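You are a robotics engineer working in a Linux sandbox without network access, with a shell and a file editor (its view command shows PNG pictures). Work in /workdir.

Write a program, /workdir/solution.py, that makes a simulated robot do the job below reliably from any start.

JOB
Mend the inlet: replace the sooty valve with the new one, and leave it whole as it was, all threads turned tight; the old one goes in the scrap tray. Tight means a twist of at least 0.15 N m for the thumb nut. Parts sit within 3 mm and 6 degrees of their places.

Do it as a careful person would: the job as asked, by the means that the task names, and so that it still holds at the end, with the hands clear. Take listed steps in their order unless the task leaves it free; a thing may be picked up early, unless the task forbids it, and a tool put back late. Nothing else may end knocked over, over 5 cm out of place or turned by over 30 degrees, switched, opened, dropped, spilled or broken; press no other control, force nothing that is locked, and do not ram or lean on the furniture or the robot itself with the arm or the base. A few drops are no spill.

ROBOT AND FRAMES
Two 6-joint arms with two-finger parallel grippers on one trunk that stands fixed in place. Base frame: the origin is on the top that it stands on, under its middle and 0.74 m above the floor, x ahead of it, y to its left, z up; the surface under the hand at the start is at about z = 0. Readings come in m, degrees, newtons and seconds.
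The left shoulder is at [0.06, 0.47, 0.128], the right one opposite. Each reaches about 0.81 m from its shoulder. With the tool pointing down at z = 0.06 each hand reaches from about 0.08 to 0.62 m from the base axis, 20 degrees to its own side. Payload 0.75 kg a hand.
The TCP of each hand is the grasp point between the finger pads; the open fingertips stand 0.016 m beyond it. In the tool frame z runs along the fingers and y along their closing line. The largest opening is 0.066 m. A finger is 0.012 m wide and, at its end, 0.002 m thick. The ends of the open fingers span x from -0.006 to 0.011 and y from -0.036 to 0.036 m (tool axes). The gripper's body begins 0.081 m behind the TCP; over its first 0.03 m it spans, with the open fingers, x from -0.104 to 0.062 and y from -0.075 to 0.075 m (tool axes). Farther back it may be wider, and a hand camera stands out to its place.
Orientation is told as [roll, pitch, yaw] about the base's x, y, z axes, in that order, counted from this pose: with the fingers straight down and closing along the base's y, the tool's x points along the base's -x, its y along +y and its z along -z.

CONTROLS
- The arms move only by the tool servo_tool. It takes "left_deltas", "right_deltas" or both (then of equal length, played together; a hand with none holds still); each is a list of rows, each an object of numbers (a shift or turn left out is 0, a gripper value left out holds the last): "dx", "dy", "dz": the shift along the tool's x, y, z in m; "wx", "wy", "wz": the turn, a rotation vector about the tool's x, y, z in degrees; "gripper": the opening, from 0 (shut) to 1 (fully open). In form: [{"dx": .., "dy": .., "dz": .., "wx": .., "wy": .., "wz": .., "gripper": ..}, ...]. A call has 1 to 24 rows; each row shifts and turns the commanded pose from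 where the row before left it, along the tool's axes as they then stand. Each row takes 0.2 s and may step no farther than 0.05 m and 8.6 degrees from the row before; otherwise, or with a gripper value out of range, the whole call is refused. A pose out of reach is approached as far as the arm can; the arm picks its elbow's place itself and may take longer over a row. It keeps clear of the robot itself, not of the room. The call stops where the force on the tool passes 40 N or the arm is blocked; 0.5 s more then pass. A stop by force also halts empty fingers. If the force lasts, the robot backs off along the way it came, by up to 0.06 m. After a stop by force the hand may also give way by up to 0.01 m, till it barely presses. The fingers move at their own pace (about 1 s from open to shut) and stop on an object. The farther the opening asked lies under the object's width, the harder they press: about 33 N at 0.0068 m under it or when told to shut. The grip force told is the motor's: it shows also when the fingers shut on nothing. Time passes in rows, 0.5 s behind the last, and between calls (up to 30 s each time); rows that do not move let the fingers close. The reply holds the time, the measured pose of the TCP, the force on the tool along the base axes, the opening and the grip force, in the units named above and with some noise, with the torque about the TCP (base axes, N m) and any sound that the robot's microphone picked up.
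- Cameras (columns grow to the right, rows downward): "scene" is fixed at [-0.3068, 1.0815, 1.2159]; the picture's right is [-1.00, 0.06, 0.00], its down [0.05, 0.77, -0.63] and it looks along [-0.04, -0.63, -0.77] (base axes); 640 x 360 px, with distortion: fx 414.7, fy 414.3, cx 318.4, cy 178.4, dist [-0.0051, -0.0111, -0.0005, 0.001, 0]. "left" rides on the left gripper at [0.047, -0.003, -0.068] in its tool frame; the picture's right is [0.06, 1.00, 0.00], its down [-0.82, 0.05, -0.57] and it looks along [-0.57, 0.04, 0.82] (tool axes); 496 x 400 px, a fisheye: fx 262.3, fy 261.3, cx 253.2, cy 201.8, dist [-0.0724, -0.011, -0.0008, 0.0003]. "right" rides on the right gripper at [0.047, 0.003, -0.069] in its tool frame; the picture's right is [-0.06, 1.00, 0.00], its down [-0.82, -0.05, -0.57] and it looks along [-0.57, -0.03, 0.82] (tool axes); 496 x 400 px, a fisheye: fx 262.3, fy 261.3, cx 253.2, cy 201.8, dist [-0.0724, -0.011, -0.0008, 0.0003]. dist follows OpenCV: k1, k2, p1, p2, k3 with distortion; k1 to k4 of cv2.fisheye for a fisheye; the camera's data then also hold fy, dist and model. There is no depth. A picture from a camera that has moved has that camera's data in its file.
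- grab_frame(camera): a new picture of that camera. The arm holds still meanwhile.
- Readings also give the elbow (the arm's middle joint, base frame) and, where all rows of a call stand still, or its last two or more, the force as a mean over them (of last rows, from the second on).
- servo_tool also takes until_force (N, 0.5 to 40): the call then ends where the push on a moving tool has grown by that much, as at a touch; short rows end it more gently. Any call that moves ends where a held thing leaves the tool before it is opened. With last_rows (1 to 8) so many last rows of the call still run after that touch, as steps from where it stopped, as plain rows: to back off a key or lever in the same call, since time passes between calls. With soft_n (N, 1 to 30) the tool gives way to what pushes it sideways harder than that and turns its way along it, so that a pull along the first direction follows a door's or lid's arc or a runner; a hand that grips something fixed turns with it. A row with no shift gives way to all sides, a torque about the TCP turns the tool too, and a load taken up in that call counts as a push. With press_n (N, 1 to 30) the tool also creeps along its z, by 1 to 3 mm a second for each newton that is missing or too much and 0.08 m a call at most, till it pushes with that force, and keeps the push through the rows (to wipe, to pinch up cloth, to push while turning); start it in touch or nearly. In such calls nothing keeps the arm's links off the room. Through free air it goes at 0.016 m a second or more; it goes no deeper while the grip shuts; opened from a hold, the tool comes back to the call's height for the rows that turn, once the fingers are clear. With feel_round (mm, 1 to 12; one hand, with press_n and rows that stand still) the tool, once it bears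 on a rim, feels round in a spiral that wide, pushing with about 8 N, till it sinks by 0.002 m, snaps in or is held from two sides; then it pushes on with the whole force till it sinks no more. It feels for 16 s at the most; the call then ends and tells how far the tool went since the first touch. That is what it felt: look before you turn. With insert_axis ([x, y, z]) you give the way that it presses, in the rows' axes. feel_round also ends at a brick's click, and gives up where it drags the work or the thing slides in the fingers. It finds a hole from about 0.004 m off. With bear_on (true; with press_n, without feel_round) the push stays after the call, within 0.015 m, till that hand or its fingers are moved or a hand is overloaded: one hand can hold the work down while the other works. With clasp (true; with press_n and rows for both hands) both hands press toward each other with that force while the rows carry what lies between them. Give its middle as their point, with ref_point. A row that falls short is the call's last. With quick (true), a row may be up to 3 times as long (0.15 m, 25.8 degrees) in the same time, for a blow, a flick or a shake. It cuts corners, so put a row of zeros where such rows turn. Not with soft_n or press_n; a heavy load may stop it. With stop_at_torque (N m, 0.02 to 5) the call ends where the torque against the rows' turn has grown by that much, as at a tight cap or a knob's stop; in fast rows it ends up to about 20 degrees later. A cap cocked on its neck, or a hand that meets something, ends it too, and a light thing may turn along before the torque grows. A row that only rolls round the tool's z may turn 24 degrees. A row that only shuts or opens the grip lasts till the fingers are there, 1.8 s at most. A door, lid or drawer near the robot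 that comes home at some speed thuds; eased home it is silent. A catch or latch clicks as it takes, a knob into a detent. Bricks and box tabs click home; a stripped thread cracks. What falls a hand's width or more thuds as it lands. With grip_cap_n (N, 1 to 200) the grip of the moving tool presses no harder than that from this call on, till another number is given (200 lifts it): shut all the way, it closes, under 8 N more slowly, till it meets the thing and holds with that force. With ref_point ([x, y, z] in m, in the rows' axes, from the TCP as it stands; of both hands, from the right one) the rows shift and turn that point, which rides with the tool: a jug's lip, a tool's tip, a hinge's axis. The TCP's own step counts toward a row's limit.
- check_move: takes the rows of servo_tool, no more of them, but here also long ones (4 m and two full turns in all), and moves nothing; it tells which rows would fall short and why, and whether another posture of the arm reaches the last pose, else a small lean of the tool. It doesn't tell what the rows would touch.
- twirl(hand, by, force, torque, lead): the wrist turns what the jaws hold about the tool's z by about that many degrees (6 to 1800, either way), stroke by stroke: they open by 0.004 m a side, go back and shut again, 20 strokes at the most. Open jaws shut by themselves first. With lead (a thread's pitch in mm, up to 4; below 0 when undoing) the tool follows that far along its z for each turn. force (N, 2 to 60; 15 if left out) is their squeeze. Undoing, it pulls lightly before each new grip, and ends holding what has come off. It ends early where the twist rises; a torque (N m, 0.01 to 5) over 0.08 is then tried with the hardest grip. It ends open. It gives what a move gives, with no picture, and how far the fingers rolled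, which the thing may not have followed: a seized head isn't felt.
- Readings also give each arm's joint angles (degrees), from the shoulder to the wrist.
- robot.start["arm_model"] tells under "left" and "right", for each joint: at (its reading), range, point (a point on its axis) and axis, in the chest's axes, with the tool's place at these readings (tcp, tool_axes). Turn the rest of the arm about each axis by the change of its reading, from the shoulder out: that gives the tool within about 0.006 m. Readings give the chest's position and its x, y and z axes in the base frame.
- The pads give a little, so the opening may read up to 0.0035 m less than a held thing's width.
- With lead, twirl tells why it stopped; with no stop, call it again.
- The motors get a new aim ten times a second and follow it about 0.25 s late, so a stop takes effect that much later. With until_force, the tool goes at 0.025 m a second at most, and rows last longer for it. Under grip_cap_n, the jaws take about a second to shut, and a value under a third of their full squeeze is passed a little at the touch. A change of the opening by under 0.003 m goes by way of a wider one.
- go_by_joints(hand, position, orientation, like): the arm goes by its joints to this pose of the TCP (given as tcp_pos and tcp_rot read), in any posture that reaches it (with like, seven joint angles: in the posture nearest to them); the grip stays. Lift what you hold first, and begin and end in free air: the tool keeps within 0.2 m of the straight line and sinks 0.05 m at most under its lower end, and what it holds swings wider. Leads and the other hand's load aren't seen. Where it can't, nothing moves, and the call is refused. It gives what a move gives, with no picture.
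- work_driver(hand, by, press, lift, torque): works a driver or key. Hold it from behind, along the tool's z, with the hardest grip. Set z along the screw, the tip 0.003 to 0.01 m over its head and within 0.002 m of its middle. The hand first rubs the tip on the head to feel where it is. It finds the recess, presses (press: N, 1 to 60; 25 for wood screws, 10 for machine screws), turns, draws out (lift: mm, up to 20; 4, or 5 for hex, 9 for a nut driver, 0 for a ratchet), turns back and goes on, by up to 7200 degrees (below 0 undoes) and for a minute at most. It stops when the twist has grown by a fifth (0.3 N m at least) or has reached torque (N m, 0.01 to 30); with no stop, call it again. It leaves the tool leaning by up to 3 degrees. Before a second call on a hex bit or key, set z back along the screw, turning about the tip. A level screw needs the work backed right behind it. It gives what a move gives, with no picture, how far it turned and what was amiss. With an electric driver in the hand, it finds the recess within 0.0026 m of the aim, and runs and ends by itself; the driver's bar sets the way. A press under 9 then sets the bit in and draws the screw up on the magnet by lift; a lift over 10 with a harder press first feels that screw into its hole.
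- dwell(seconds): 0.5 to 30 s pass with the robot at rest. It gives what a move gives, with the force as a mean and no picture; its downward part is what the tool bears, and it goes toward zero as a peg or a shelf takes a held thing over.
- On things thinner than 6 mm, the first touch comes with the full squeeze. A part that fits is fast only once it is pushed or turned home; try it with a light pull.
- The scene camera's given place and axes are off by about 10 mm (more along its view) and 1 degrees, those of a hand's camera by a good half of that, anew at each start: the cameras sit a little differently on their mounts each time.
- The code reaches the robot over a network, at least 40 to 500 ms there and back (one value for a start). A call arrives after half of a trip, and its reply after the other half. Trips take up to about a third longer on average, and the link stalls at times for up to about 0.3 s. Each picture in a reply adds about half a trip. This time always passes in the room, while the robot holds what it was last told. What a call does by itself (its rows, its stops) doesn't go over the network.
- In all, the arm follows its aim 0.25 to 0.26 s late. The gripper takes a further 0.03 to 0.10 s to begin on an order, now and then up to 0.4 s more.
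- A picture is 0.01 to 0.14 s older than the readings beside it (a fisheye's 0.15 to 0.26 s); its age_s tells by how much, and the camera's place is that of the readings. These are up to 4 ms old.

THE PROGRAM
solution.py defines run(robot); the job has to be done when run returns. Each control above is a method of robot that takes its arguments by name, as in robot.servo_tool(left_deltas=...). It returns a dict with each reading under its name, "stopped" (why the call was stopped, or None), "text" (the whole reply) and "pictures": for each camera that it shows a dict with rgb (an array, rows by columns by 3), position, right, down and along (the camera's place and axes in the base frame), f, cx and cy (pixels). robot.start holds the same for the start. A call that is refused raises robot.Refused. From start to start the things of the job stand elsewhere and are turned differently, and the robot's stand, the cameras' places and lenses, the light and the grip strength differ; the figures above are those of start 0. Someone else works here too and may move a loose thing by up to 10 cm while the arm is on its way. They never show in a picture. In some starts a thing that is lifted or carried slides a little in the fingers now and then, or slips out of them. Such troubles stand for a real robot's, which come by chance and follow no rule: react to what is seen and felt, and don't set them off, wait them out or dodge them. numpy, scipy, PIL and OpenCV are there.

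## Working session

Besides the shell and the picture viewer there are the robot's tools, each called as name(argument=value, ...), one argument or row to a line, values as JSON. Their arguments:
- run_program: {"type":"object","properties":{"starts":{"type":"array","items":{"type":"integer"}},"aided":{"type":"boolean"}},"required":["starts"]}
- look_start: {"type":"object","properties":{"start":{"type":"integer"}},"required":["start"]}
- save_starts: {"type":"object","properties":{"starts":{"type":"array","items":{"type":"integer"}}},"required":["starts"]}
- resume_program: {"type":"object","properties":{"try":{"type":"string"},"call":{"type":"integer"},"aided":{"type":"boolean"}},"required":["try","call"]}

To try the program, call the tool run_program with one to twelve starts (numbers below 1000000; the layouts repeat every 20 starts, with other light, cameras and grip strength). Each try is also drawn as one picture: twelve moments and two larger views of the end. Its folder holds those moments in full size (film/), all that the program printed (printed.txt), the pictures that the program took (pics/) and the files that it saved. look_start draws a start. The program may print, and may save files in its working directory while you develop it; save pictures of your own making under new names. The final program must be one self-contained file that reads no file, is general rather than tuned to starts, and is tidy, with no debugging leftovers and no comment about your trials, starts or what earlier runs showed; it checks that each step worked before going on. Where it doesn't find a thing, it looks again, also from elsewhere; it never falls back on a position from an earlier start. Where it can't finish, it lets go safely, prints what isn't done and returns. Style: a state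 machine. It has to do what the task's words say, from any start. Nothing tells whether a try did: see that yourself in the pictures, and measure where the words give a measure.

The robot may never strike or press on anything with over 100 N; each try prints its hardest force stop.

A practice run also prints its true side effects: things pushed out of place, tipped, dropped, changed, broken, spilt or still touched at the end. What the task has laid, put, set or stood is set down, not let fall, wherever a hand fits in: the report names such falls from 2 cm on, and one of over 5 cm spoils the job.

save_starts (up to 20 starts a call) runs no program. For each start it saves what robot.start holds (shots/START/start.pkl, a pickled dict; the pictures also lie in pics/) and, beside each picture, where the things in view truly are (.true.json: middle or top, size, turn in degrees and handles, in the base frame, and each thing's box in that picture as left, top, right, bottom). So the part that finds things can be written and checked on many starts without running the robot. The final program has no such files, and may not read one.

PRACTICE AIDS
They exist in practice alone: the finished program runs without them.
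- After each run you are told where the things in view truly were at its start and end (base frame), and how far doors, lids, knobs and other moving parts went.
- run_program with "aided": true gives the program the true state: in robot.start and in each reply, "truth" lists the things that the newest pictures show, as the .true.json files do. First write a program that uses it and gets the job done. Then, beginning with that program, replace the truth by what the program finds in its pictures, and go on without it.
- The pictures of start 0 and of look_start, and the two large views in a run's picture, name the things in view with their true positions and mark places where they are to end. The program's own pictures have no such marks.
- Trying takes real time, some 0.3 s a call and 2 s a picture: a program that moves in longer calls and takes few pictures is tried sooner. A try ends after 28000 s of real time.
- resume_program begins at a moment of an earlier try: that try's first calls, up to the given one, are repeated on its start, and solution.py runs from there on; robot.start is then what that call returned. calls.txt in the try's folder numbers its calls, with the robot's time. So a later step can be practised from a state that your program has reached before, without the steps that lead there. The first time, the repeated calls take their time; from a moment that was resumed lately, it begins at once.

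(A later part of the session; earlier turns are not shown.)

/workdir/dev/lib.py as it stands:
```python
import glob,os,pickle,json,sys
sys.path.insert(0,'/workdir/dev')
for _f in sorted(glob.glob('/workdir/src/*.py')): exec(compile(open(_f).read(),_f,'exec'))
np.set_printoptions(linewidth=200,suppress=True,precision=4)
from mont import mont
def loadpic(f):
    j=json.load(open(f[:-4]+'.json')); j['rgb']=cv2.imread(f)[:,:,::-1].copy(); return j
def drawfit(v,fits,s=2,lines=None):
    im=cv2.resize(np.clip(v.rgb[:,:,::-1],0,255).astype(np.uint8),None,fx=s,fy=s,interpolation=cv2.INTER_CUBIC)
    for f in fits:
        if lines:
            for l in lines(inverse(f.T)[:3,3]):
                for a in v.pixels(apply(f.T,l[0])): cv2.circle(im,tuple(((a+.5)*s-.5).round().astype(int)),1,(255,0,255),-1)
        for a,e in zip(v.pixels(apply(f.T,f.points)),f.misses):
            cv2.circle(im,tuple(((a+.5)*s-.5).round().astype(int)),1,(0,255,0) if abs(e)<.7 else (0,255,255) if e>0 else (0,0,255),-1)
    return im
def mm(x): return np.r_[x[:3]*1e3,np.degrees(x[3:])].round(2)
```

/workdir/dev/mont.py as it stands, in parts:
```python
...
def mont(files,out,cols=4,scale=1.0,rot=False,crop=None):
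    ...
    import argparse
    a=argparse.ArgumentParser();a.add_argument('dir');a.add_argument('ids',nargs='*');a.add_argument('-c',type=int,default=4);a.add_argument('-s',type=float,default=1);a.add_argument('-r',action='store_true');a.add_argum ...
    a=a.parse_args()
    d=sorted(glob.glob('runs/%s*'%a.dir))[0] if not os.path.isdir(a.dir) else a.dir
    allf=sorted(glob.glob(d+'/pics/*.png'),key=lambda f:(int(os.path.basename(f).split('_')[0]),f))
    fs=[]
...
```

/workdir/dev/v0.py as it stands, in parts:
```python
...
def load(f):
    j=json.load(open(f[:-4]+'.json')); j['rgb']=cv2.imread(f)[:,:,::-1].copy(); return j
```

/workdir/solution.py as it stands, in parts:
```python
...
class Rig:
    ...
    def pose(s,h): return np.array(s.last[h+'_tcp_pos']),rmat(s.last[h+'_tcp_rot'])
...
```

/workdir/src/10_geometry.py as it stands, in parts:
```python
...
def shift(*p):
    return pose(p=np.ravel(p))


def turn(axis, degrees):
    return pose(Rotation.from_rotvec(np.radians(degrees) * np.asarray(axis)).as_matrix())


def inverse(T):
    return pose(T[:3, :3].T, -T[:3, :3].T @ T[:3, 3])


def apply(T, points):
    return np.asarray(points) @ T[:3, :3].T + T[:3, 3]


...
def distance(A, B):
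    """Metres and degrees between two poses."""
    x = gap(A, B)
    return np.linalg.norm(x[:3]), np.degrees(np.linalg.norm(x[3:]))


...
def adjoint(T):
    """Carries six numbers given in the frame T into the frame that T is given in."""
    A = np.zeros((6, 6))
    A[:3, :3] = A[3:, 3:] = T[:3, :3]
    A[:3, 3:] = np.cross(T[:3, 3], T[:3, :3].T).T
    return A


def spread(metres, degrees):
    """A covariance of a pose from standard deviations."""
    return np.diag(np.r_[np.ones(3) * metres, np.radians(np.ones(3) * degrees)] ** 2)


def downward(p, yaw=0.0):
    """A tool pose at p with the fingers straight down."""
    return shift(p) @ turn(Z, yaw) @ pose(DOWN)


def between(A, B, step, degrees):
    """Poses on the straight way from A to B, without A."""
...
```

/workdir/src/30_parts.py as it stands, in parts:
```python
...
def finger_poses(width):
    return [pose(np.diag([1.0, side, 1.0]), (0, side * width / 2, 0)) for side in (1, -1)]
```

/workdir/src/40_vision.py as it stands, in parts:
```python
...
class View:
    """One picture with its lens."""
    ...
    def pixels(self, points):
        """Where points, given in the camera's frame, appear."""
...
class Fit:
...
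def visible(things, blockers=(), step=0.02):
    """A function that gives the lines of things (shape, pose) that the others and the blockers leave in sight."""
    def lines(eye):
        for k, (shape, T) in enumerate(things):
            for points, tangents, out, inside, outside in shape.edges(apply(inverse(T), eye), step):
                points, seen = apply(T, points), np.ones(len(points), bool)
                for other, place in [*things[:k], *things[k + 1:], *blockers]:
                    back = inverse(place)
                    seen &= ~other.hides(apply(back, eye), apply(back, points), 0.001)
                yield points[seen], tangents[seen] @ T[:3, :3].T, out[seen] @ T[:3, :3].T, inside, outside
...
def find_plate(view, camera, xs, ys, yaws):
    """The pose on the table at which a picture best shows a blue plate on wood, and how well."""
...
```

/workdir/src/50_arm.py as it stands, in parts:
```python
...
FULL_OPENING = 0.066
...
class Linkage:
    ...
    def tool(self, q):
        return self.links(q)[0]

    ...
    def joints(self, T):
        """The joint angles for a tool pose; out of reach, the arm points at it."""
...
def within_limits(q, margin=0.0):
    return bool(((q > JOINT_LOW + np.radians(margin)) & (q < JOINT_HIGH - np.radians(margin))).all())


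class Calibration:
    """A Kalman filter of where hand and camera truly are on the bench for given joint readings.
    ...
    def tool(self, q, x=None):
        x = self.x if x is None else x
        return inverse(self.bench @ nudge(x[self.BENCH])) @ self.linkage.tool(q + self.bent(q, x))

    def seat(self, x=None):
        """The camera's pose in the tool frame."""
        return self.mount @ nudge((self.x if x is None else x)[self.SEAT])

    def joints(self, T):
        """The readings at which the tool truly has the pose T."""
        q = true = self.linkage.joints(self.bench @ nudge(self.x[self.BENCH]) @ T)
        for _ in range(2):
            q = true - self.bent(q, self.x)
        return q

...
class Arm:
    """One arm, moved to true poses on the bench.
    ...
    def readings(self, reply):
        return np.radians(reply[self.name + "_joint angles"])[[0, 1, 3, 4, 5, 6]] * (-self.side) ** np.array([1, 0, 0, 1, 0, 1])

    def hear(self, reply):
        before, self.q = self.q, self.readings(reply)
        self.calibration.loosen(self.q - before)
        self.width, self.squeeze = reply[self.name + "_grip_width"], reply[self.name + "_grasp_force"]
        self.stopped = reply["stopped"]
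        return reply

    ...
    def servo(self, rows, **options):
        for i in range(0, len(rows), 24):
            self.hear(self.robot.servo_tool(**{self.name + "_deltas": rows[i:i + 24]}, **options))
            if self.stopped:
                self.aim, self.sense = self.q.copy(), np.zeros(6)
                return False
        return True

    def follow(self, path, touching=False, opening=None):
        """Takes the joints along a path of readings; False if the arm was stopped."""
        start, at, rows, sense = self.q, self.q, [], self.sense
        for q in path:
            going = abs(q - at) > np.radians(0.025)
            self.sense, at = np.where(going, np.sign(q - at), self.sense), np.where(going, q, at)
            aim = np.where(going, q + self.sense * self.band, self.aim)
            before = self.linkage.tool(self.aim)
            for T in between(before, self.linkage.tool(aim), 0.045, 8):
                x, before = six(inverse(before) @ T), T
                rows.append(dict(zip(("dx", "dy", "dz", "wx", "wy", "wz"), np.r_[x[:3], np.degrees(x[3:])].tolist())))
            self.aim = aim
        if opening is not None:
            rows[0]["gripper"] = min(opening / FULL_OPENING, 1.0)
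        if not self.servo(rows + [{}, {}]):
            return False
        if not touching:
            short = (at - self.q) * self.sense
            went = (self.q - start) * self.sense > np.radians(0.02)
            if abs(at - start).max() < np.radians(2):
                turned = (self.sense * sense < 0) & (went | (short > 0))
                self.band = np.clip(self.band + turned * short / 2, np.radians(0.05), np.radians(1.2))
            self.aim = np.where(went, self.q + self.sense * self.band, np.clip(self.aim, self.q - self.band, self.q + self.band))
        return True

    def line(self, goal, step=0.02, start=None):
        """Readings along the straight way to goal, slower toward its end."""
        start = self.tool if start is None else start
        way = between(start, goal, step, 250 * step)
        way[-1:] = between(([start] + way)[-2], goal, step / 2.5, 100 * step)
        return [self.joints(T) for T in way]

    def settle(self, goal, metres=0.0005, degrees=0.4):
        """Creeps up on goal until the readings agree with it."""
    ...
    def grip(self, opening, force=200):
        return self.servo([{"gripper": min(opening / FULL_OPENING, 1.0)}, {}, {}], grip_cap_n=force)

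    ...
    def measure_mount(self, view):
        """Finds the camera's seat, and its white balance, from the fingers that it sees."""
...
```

```bash
cd /workdir && cat > dev/t6.py <<'EOF'
from lib import *
class Fake: pass
log=pickle.load(open('runs/004_start0/log.pkl','rb'))
for l in log[:7]:
    o=l['o'];print(o['right_tcp_pos'],o['right_tcp_rot'],o['right_joint angles'],o['left_tcp_pos'],o['left_tcp_rot'],o['left_joint angles'])
print(log[1]['o']['text'])
EOF
python3 dev/t6.py
```

```text
[0.2996, -0.0814, 0.1991] [-0.4, -19.9, 0.1] [66.2, 13.2, 0.0, 80.5, -18.6, 78.9, 68.6] [0.3005, 0.47, 0.3247] [0.1, 0.7, -0.3] [0.1, -19.1, 0.0, 91.0, -0.1, 108.9, -0.2]
[0.2999, -0.0808, 0.1987] [-0.4, -19.9, 0.1] [66.2, 13.4, 0.0, 80.4, -18.6, 78.9, 68.6] [0.3005, 0.47, 0.3247] [0.1, 0.7, -0.3] [0.1, -19.1, 0.0, 91.0, -0.1, 108.9, -0.2]
[0.3, -0.0804, 0.1986] [-0.4, -19.9, 0.1] [66.2, 13.4, 0.0, 80.3, -18.6, 78.9, 68.6] [0.3005, 0.47, 0.3247] [0.1, 0.8, -0.3] [0.1, -19.1, 0.0, 91.0, -0.1, 108.9, -0.2]
[0.3001, -0.0801, 0.1987] [-0.3, -19.9, 0.1] [66.2, 13.5, 0.0, 80.2, -18.6, 78.9, 68.6] [0.3005, 0.47, 0.3247] [0.1, 0.8, -0.3] [0.1, -19.1, 0.0, 91.0, -0.1, 108.9, -0.2]
[0.3002, -0.08, 0.1988] [-0.3, -19.9, 0.0] [66.2, 13.5, 0.0, 80.2, -18.6, 78.9, 68.6] [0.3005, 0.47, 0.3247] [0.1, 0.8, -0.3] [0.1, -19.1, 0.0, 91.0, -0.1, 108.9, -0.2]
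[0.3002, -0.0798, 0.1988] [-0.3, -19.9, 0.0] [66.2, 13.5, 0.0, 80.1, -18.6, 78.9, 68.6] [0.3005, 0.47, 0.3247] [0.1, 0.8, -0.3] [0.1, -19.1, 0.0, 91.0, -0.1, 109.0, -0.2]
[0.3003, -0.0796, 0.1989] [-0.3, -19.9, 0.0] [66.2, 13.5, 0.0, 80.1, -18.6, 78.9, 68.6] [0.3005, 0.47, 0.3246] [0.1, 0.8, -0.3] [0.1, -19.1, 0.0, 91.0, -0.1, 109.0, -0.2]
time: 5.0
left_tcp_pos: [0.3005, 0.47, 0.3247]
left_tcp_rot: [0.1, 0.7, -0.3]
left_force: [-0.5, -0.1, -0.8]
left_mean force: [-0.91, 0.1, -0.51]
left_moment: [0.02, -0.06, 0.03]
left_grip_width: 0.0661
left_grasp_force: 0.1
left_joint angles: [0.1, -19.1, 0.0, 91.0, -0.1, 108.9, -0.2]
left_elbow: [0.018, 0.4698, 0.4312]
right_tcp_pos: [0.2999, -0.0808, 0.1987]
right_tcp_rot: [-0.4, -19.9, 0.1]
right_force: [-2.3, -5.0, -1.8]
right_mean force: [-1.83, -4.33, -1.57]
right_moment: [0.04, -0.01, 0.0]
right_grip_width: 0.0502
right_grasp_force: 0.0
right_joint angles: [66.2, 13.4, 0.0, 80.4, -18.6, 78.9, 68.6]
right_elbow: [0.111, -0.3531, 0.4059]
right joints allow a turn about the tool's z of: [100.0, -240.0]
chest position: [-0.0, -0.0001, 0.128]
chest axes: [[1.0, 0.0, 0.0], [0.0, 1.0, 0.0], [0.0, 0.0, 1.0]]
```

```bash
cd /workdir && python3 - <<'EOF'
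import re
s=open('src/50_arm.py').read()
s=s.replace('''        return np.radians(reply[self.name + "_joint angles"])[[0, 1, 3, 4, 5, 6]] * (-self.side) ** np.array([1, 0, 0, 1, 0, 1])
''','''        R = Rotation.from_euler("xyz", reply[self.name + "_tcp_rot"], degrees=True).as_matrix() @ DOWN
        return self.linkage.joints(pose(R, reply[self.name + "_tcp_pos"]))
''')
a=s.index('    def follow(self'); b=s.index('    def line(self')
s=s[:a]+'''    def rows_to(self, aim):
        rows, before = [], self.linkage.tool(self.aim)
        for T in between(before, self.linkage.tool(aim), 0.048, 8.3):
            x, before = six(inverse(before) @ T), T
            rows.append(dict(zip(("dx", "dy", "dz", "wx", "wy", "wz"), np.r_[x[:3], np.degrees(x[3:])].tolist())))
        self.aim = aim
        return rows

    def follow(self, path, touching=False, opening=None):
        """Takes the joints along a path of readings; False if the arm was stopped."""
        start, at, rows, before = self.q, self.q, [], self.sense
        lead = np.zeros(6)
        for q in path:
            going = abs(q - at) > np.radians(0.03)
            lead, at = np.where(going, np.sign(q - at), lead), np.where(going, q, at)
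            rows += self.rows_to(at + lead * self.band)
        rows += [{}] + self.rows_to(at)
        if opening is not None:
            rows[0]["gripper"] = min(opening / FULL_OPENING, 1.0)
        if not self.servo(rows):
            return False
        self.sense = np.where(lead != 0, lead, before)
        if not touching:
            if abs(at - start).max() < np.radians(3):
                self.band += (lead * before < 0) * (at - self.q) * lead / 2
                self.band = np.clip(self.band, np.radians(0.05), np.radians(1.2))
            self.aim = self.q.copy()
        return True

'''+s[b:]
open('src/50_arm.py','w').write(s)
EOF
cat > build.py <<'EOF'
"""python3 build.py [--final] [dev files...] [--state pkl]  -> solution.py"""
import sys,glob,base64,zlib
args=sys.argv[1:]
final='--final' in args
state=None
if '--state' in args:
    i=args.index('--state'); state=args[i+1]; del args[i:i+2]
files=sorted(glob.glob('/workdir/src/*.py'))
if not final: files+=['/workdir/dev/hooks.py']+args
txt='\n\n'.join(open(f).read().rstrip('\n')+'\n' for f in files)
if state: txt+='\nSTATE=%r\n'%base64.b64encode(zlib.compress(open(state,'rb').read())).decode()
compile(txt,'solution.py','exec')
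open('/workdir/solution.py','w').write(txt)
print(len(txt.splitlines()),'lines')
EOF
cat > dev/hooks.py <<'EOF'
import pickle, traceback, time, base64, zlib
np.set_printoptions(linewidth=200, suppress=True, precision=4)
LOG = dict(calls=[], learn=[], fits=[], notes=[], moves=[])
STATE = None
def mm(x): return np.r_[x[:3]*1e3, np.degrees(x[3:])].round(2)
def note(*a):
    LOG['notes'].append('%d ' % Spy.n + ' '.join(str(x) for x in a))
class Spy:
    n = 0
    def __init__(s, robot): s.r = robot; s.start = robot.start; s.Refused = robot.Refused
    def __getattr__(s, name):
        f = getattr(s.r, name)
        def call(**k):
            Spy.n += 1
            o = f(**k)
            c = {a: b for a, b in o.items() if a != 'pictures'}
            if 'pictures' in o: c['pictures'] = {h: {a: b for a, b in p.items() if a != 'rgb'} for h, p in o['pictures'].items()}
            LOG['calls'].append((Spy.n, name, k, c))
            return o
        return call
_pic = Arm.picture
def picture(s):
    v = _pic(s); v.id = (Spy.n, s.name); v.q = s.q.copy(); v.width = s.width; return v
Arm.picture = picture
_learn = Calibration.learn
def learn(s, function, fit, floor):
    pred = function(s.x); sd = np.sqrt(np.diag(s.doubt(function)))
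    _learn(s, function, fit, floor)
    LOG['learn'].append(dict(n=Spy.n, what=function.__name__, id=getattr(fit.view, 'id', None), q=getattr(fit.view, 'q', None), T=fit.T, info=fit.info, pull=fit.pull, pred=pred, post=function(s.x), x=s.x.copy(), good=fit.good, sought=fit.sought, bench=s.bench, shoulder=s.linkage.shoulder))
Calibration.learn = learn
_fit = Fit.__init__
def fit_init(s, view, lines, prior, *a, **k):
    _fit(s, view, lines, prior, *a, **k); s.view = view
    LOG['fits'].append(dict(id=getattr(view, 'id', None), prior=prior, T=s.T, good=s.good, sought=s.sought, score=s.score, px=view.pixels(apply(s.T, s.points)).astype(np.float32), misses=s.misses.astype(np.float32),
                            all=np.vstack([np.zeros((0, 2))]+[view.pixels(apply(s.T, l[0])) for l in lines(inverse(s.T)[:3, 3])]).astype(np.float32)))
Fit.__init__ = fit_init
_follow = Arm.follow
def follow(s, path, *a, **k):
    q0, t0, band = s.q.copy(), s.tool, s.band.copy()
    r = _follow(s, path, *a, **k)
    LOG['moves'].append(dict(n=Spy.n, arm=s.name, q0=q0, goal=path[-1], q=s.q.copy(), band=band, sense=s.sense.copy(), miss=gap(s.tool, s.calibration.tool(path[-1])), way=gap(s.calibration.tool(path[-1]), t0), stopped=s.stopped, k=k))
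    return r
Arm.follow = follow
def main(robot): return _run(robot)
_run = globals().get('run')
def run(robot):
    t = time.process_time()
    try: main(Spy(robot))
    except Exception: print(traceback.format_exc()[-1500:])
    pickle.dump(LOG, open('log.pkl', 'wb'))
    open('notes.txt', 'w').write('\n'.join(LOG['notes']) + '\n')
    print('calls', Spy.n, 'pics', sum(c[1] == 'grab_frame' for c in LOG['calls']), 'cpu %.0f' % (time.process_time() - t))
EOF
cat > dev/e1.py <<'EOF'
ASM=[(HOUSING,np.eye(4)),(SOOTY_VALVE,VALVE_SEAT),(MANIFOLD,MANIFOLD_SEAT),(NUT,NUT_SEATS[1]),(NUT,NUT_SEATS[-1])]
def hand(arm): return [(FINGER,arm.tool@F) for F in finger_poses(arm.width)]
def look(arm,things=ASM,view=None):
    view=view or arm.picture(); cal=arm.calibration
    def bench(x): return inverse(cal.tool(arm.q,x)@cal.seat(x))
    A=adjoint(shift(0,0,.1)); floor=A@spread(.0002,.1)@A.T
    doubt=cal.doubt(bench)+floor*9
    prior=bench(cal.x)
    B=adjoint(shift(0,0,-.1)); sd=np.sqrt(np.diag(B@doubt@B.T)[:3].max())
    reach=np.clip(3*sd*262/np.linalg.norm(apply(prior,.12*Z)),6,30)
    fit=Fit(view,visible(things,hand(arm)),prior,doubt,reach)
    t0=arm.tool
    if fit.good>40 and fit.share>.3: cal.learn(bench,fit,floor)
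    note('look',arm.name,fit.good,fit.sought,'reach %.0f'%reach,'corr',mm(gap(arm.tool,t0)))
    return view
def jmove(arm,T,**k):
    q=arm.joints(T); assert within_limits(q),np.degrees(q)
    m,d=distance(arm.tool,T); n=int(max(m/.03,d/6,np.degrees(abs(q-arm.q).max())/6))+2
    return arm.follow([arm.q+(q-arm.q)*(1-(1-t)**1.5) for t in np.arange(1,n+1)/n],**k)
def setup(robot):
    arms={h:Arm(robot,h) for h in('left','right')}
    views={h:View(robot.start['pictures'][h]) for h in arms}
    for h,a in arms.items(): print(a.measure_mount(views[h]))
    s,B=max((find_plate(views[h],a.camera,(.15,.42),(-.15,.1),(0,)) for h,a in arms.items()),key=lambda x:x[0])
    print(s,B[:3,3])
    for h,a in arms.items():
        jmove(a,downward((.22,.42*a.side,.3))); a.calibration.bench=B
    return arms
def main(robot):
    arms=setup(robot)
    rng=np.random.default_rng(0)
    for h in('right','left'):
        a=arms[h]; sy=a.side
        jmove(a,downward((0.02,sy*.04,.25))); look(a)
        jmove(a,downward((0.02,sy*.038,.19))); look(a)
        for yaw,lx,ly in[(sy*-50,0,0),(sy*-100,0,0),(sy*-140,0,0),(0,0,20),(0,0,-20),(0,-sy*20,0),(0,sy*10,0),(0,0,0)]:
            T=shift(0.0,sy*.038,.185)@turn(X,lx)@turn(Y,ly)@downward((0,0,0),yaw)
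            if not within_limits(a.joints(T)): note('skip',yaw,lx,ly);continue
            jmove(a,T); look(a)
        for k in range(8):
            G=downward(np.array([0,sy*.038,.185])+rng.uniform(-1,1,3)*[.002,.002,.002]*(1+3*(k%2)))
            n=Spy.n; ok=a.settle(G); note('settle',ok,Spy.n-n,mm(gap(a.tool,G)),np.degrees(a.band).round(2))
        G=downward((0,sy*.038,.165)); a.settle(G); look(a); a.settle(G)
        a.grip(.036)
        G=downward((0,sy*.038,.149)); a.follow(a.line(G,.008)); note('down',mm(gap(a.tool,G))); a.settle(G); look(a)
        a.grip(0,15); note('grip',a.width,a.squeeze,mm(gap(a.tool,G))); look(a)
        for k in range(3):
            o=a.hear(robot.twirl(hand=h,by=-720 if h=='right' else -1800,lead=-1.0)); a.aim=a.q.copy()
            note(o['text']); note(mm(gap(a.tool,G))); a.picture()
            if a.squeeze>5: break
        a.follow(a.line(shift(0,0,.04)@a.tool,.008)); a.picture()
        if h=='right':
            jmove(a,shift(-.12,-.25,.22)@downward((0,0,0)))
EOF
python3 build.py dev/e1.py
```

```text
800 lines
```

run_program(
  starts=[0],
  aided=true,
)

```text
start 0: the program ran to its end; ended at 278 s after 76 calls; force stops 0; side effects: none; picture: runs/005_start0/film.png
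truly, at the start (base frame, m): new valve middle [0.248, 0.078, 0.03], turned -173.0 degrees; inlet manifold middle [0.245, -0.08, 0.13], turned -90.0 degrees; thumb nut middle [0.26, -0.042, 0.135], turned -90.0 degrees; thumb nut middle [0.26, -0.118, 0.135], turned -90.0 degrees; sooty valve middle [0.26, -0.08, 0.094], turned -90.0 degrees; scrap tray top [0.21, -0.255, 0.016], turned -90.0 degrees; scrap tray middle [0.21, -0.255, 0.027], turned -90.0 degrees; inlet housing middle [0.26, -0.08, 0.07], turned -90.0 degrees; reed valve board middle [0.26, -0.08, 0.021], turned -90.0 degrees; reed valve leaflet middle [0.517, -0.046, 0.133], turned -91.0 degrees; workshop manual middle [0.505, -0.48, 0.009], turned -84.0 degrees
truly, at the end (base frame, m): new valve middle [0.248, 0.078, 0.03], turned -173.0 degrees; inlet manifold middle [0.245, -0.08, 0.13], turned -90.0 degrees; thumb nut middle [0.26, -0.042, 0.135], turned -90.0 degrees; thumb nut middle [0.26, -0.118, 0.141], turned -95.0 degrees; sooty valve middle [0.26, -0.08, 0.095], turned -90.0 degrees; scrap tray top [0.21, -0.255, 0.016], turned -90.0 degrees; scrap tray middle [0.21, -0.255, 0.027], turned -90.0 degrees; inlet housing middle [0.26, -0.08, 0.07], turned -90.0 degrees; reed valve board middle [0.26, -0.08, 0.021], turned -90.0 degrees; workshop manual middle [0.505, -0.48, 0.009], turned -84.0 degrees
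True
True
0.7554628 [ 0.254 -0.07   0.   ]
Traceback (most recent call last):
  File "solution.py", line 741, in run
    try: main(Spy(robot))
         ~~~~^^^^^^^^^^^^
  File "solution.py", line 781, in main
    jmove(a,downward((0.02,sy*.04,.25))); look(a)
    ~~~~~^^^^^^^^^^^^^^^^^^^^^^^^^^^^^^^
  File "solution.py", line 764, in jmove
    q=arm.joints(T); assert within_limits(q),np.degrees(q)
                            ~~~~~~~~~~~~~^^^
AssertionError: [-66.8249  48.058   11.31     0.     120.632  -66.8249]

calls 76 pics 17 cpu 6
```

```bash
cd /workdir && cat runs/005_start0/notes.txt | grep -v '^left_\|^chest\|elbow'; cat > dev/show.py <<'EOF'
"""python3 dev/show.py RUN ids [-s scale] [-c cols] [-k crop] : pictures with the last fits drawn"""
import sys,glob,pickle,cv2,numpy as np,argparse
sys.path.insert(0,'/workdir/dev')
from mont import mont
a=argparse.ArgumentParser();a.add_argument('run');a.add_argument('ids',nargs='*');a.add_argument('-c',type=int,default=3);a.add_argument('-s',type=float,default=1.3);a.add_argument('-k',type=int,nargs=4);a.add_argument('-n',action='store_true');a.add_argument('-o',default='tmp/m.png');a.add_argument('-m',type=int,default=3)
a=a.parse_args()
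d=sorted(glob.glob('runs/%s*'%a.run))[0]
L=pickle.load(open(d+'/log.pkl','rb'))
fs=sorted(glob.glob(d+'/pics/*.png'),key=lambda f:int(f.split('/')[-1].split('_')[0]))
num=lambda f:int(f.split('/')[-1].split('_')[0])
if a.ids: fs=[f for i in a.ids for f in fs if int(i.split('-')[0])<=num(f)<=int(i.split('-')[-1])]
ims=[];s=a.s
for f in fs:
    im=cv2.resize(cv2.imread(f),None,fx=s,fy=s,interpolation=cv2.INTER_CUBIC)
    F=[x for x in L['fits'] if x['id'] and x['id'][0]==num(f) and x.get('keep',True)][-a.m:]
    if not a.n:
      for x in F:
        for p in x['all']: cv2.circle(im,tuple(((p+.5)*s-.5).round().astype(int)),1,(255,0,255),-1)
        for p,e in zip(x['px'],x['misses']): cv2.circle(im,tuple(((p+.5)*s-.5).round().astype(int)),1,(0,255,0) if abs(e)<1 else (0,255,255) if e>0 else (0,0,255),-1)
    if a.k: im=im[int(a.k[1]*s):int(a.k[3]*s),int(a.k[0]*s):int(a.k[2]*s)].copy()
    cv2.putText(im,f.split('/')[-1][:-4]+' '+' '.join('%d/%d'%(x['good'],x['sought']) for x in F),(3,14),0,0.5,(0,255,255),1)
    ims.append(im)
mont(ims,a.o,a.c)
EOF
python3 dev/show.py 005 1-99 -c 4 -s 1
```

```text
4 look right 171 267 reach 30 corr [-2.22  5.52 -0.79 -1.45 -0.17 -0.76]
6 look right 164 328 reach 7 corr [-0.34  0.19  0.02 -0.01 -0.09  0.16]
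8 look right 196 301 reach 6 corr [ 0.11 -0.26 -0.07 -0.13 -0.11 -0.04]
10 look right 227 331 reach 6 corr [-0.19 -0.14 -0.18 -0.3   0.   -0.07]
12 look right 161 266 reach 6 corr [-0.08  0.04 -0.    0.01  0.13  0.03]
15 look right 174 271 reach 9 corr [ 0.52  0.22 -0.02 -0.09 -0.12 -0.03]
17 look right 212 317 reach 13 corr [ 0.25 -0.28 -0.01  0.29 -0.04 -0.01]
19 look right 194 341 reach 10 corr [-0.26  0.38  0.31  0.   -0.06  0.09]
21 look right 166 311 reach 11 corr [-0.01 -0.21 -0.38 -0.1  -0.07  0.04]
23 look right 183 323 reach 6 corr [ 0.2   0.21  0.1   0.03 -0.    0.  ]
26 settle True 3 [-0.4   0.11 -0.1  -0.    0.16  0.05] [0.19 0.65 0.45 0.23 0.4  0.13]
31 settle False 5 [1.32 0.63 1.21 0.31 0.02 0.01] [0.12 0.71 0.2  0.1  0.29 0.07]
36 settle False 5 [-0.17 -0.22 -0.92 -0.    0.05  0.04] [0.12 0.63 0.3  0.13 0.09 0.09]
39 settle True 3 [ 0.   -0.05  0.38  0.1  -0.03 -0.14] [0.12 0.68 0.33 0.12 0.17 0.11]
41 settle True 2 [-0.18  0.27  0.33  0.2  -0.14  0.05] [0.08 0.68 0.33 0.12 0.05 0.21]
46 settle False 5 [ 0.34  0.2  -0.42  0.01 -0.09 -0.26] [0.1  0.75 0.23 0.15 0.17 0.09]
51 settle False 5 [-0.53 -0.    0.64  0.1   0.05  0.15] [0.09 0.72 0.28 0.16 0.05 0.22]
56 settle False 5 [ 0.26 -0.83 -0.59 -0.09  0.11 -0.27] [0.12 0.68 0.29 0.19 0.19 0.15]
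58 look right 208 337 reach 8 corr [ 0.06 -0.03  0.16  0.02 -0.   -0.04]
61 down [-0.04  0.49  0.17 -0.07  0.06 -0.06]
64 look right 251 348 reach 6 corr [ 0.01 -0.16 -0.15 -0.02 -0.01 -0.01]
65 grip 0.0213 12.6 [-0.04 -0.06 -0.09  0.01  0.05  0.03]
66 look right 242 349 reach 6 corr [-0.05  0.02  0.01  0.02 -0.01 -0.02]
67 time: 144.6
right_tcp_pos: [0.257, -0.113, 0.1491]
right_tcp_rot: [-1.7, -0.6, 178.2]
right_force: [-0.6, -0.5, -0.4]
right_mean force: [-0.34, -0.37, -0.31]
right_moment: [0.04, 0.0, -0.03]
right_grip_width: 0.0334
right_grasp_force: 0.0
right_joint angles: [60.5, 9.9, 0.0, 92.5, 1.4, 76.4, -118.1]
fingers rolled: -720.0
strokes: 5
67 [  0.3    0.15  -1.07   0.12   0.08 177.81]
69 time: 205.2
right_tcp_pos: [0.255, -0.1129, 0.1503]
right_tcp_rot: [-1.1, -0.8, 176.0]
right_force: [0.0, -0.6, 0.8]
right_mean force: [0.04, 0.12, 0.2]
right_moment: [-0.02, 0.01, -0.01]
right_grip_width: 0.0312
right_grasp_force: 0.1
right_joint angles: [60.8, 10.1, 0.0, 92.0, 1.2, 77.2, -115.5]
fingers rolled: -720.0
strokes: 5
69 [ -1.64   0.26   0.18   0.32   0.95 175.6 ]
71 time: 267.4
right_tcp_pos: [0.2554, -0.113, 0.1498]
right_tcp_rot: [-0.9, -1.1, 174.0]
right_force: [0.2, -1.1, -0.6]
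right_mean force: [-0.36, -0.53, -0.16]
right_moment: [0.02, 0.02, 0.01]
right_grip_width: 0.0308
right_grasp_force: 0.0
right_joint angles: [60.6, 10.3, 0.0, 91.8, 1.4, 77.5, -113.7]
fingers rolled: -720.0
strokes: 5
71 [ -1.26   0.15  -0.31   0.72   1.19 173.59]
```

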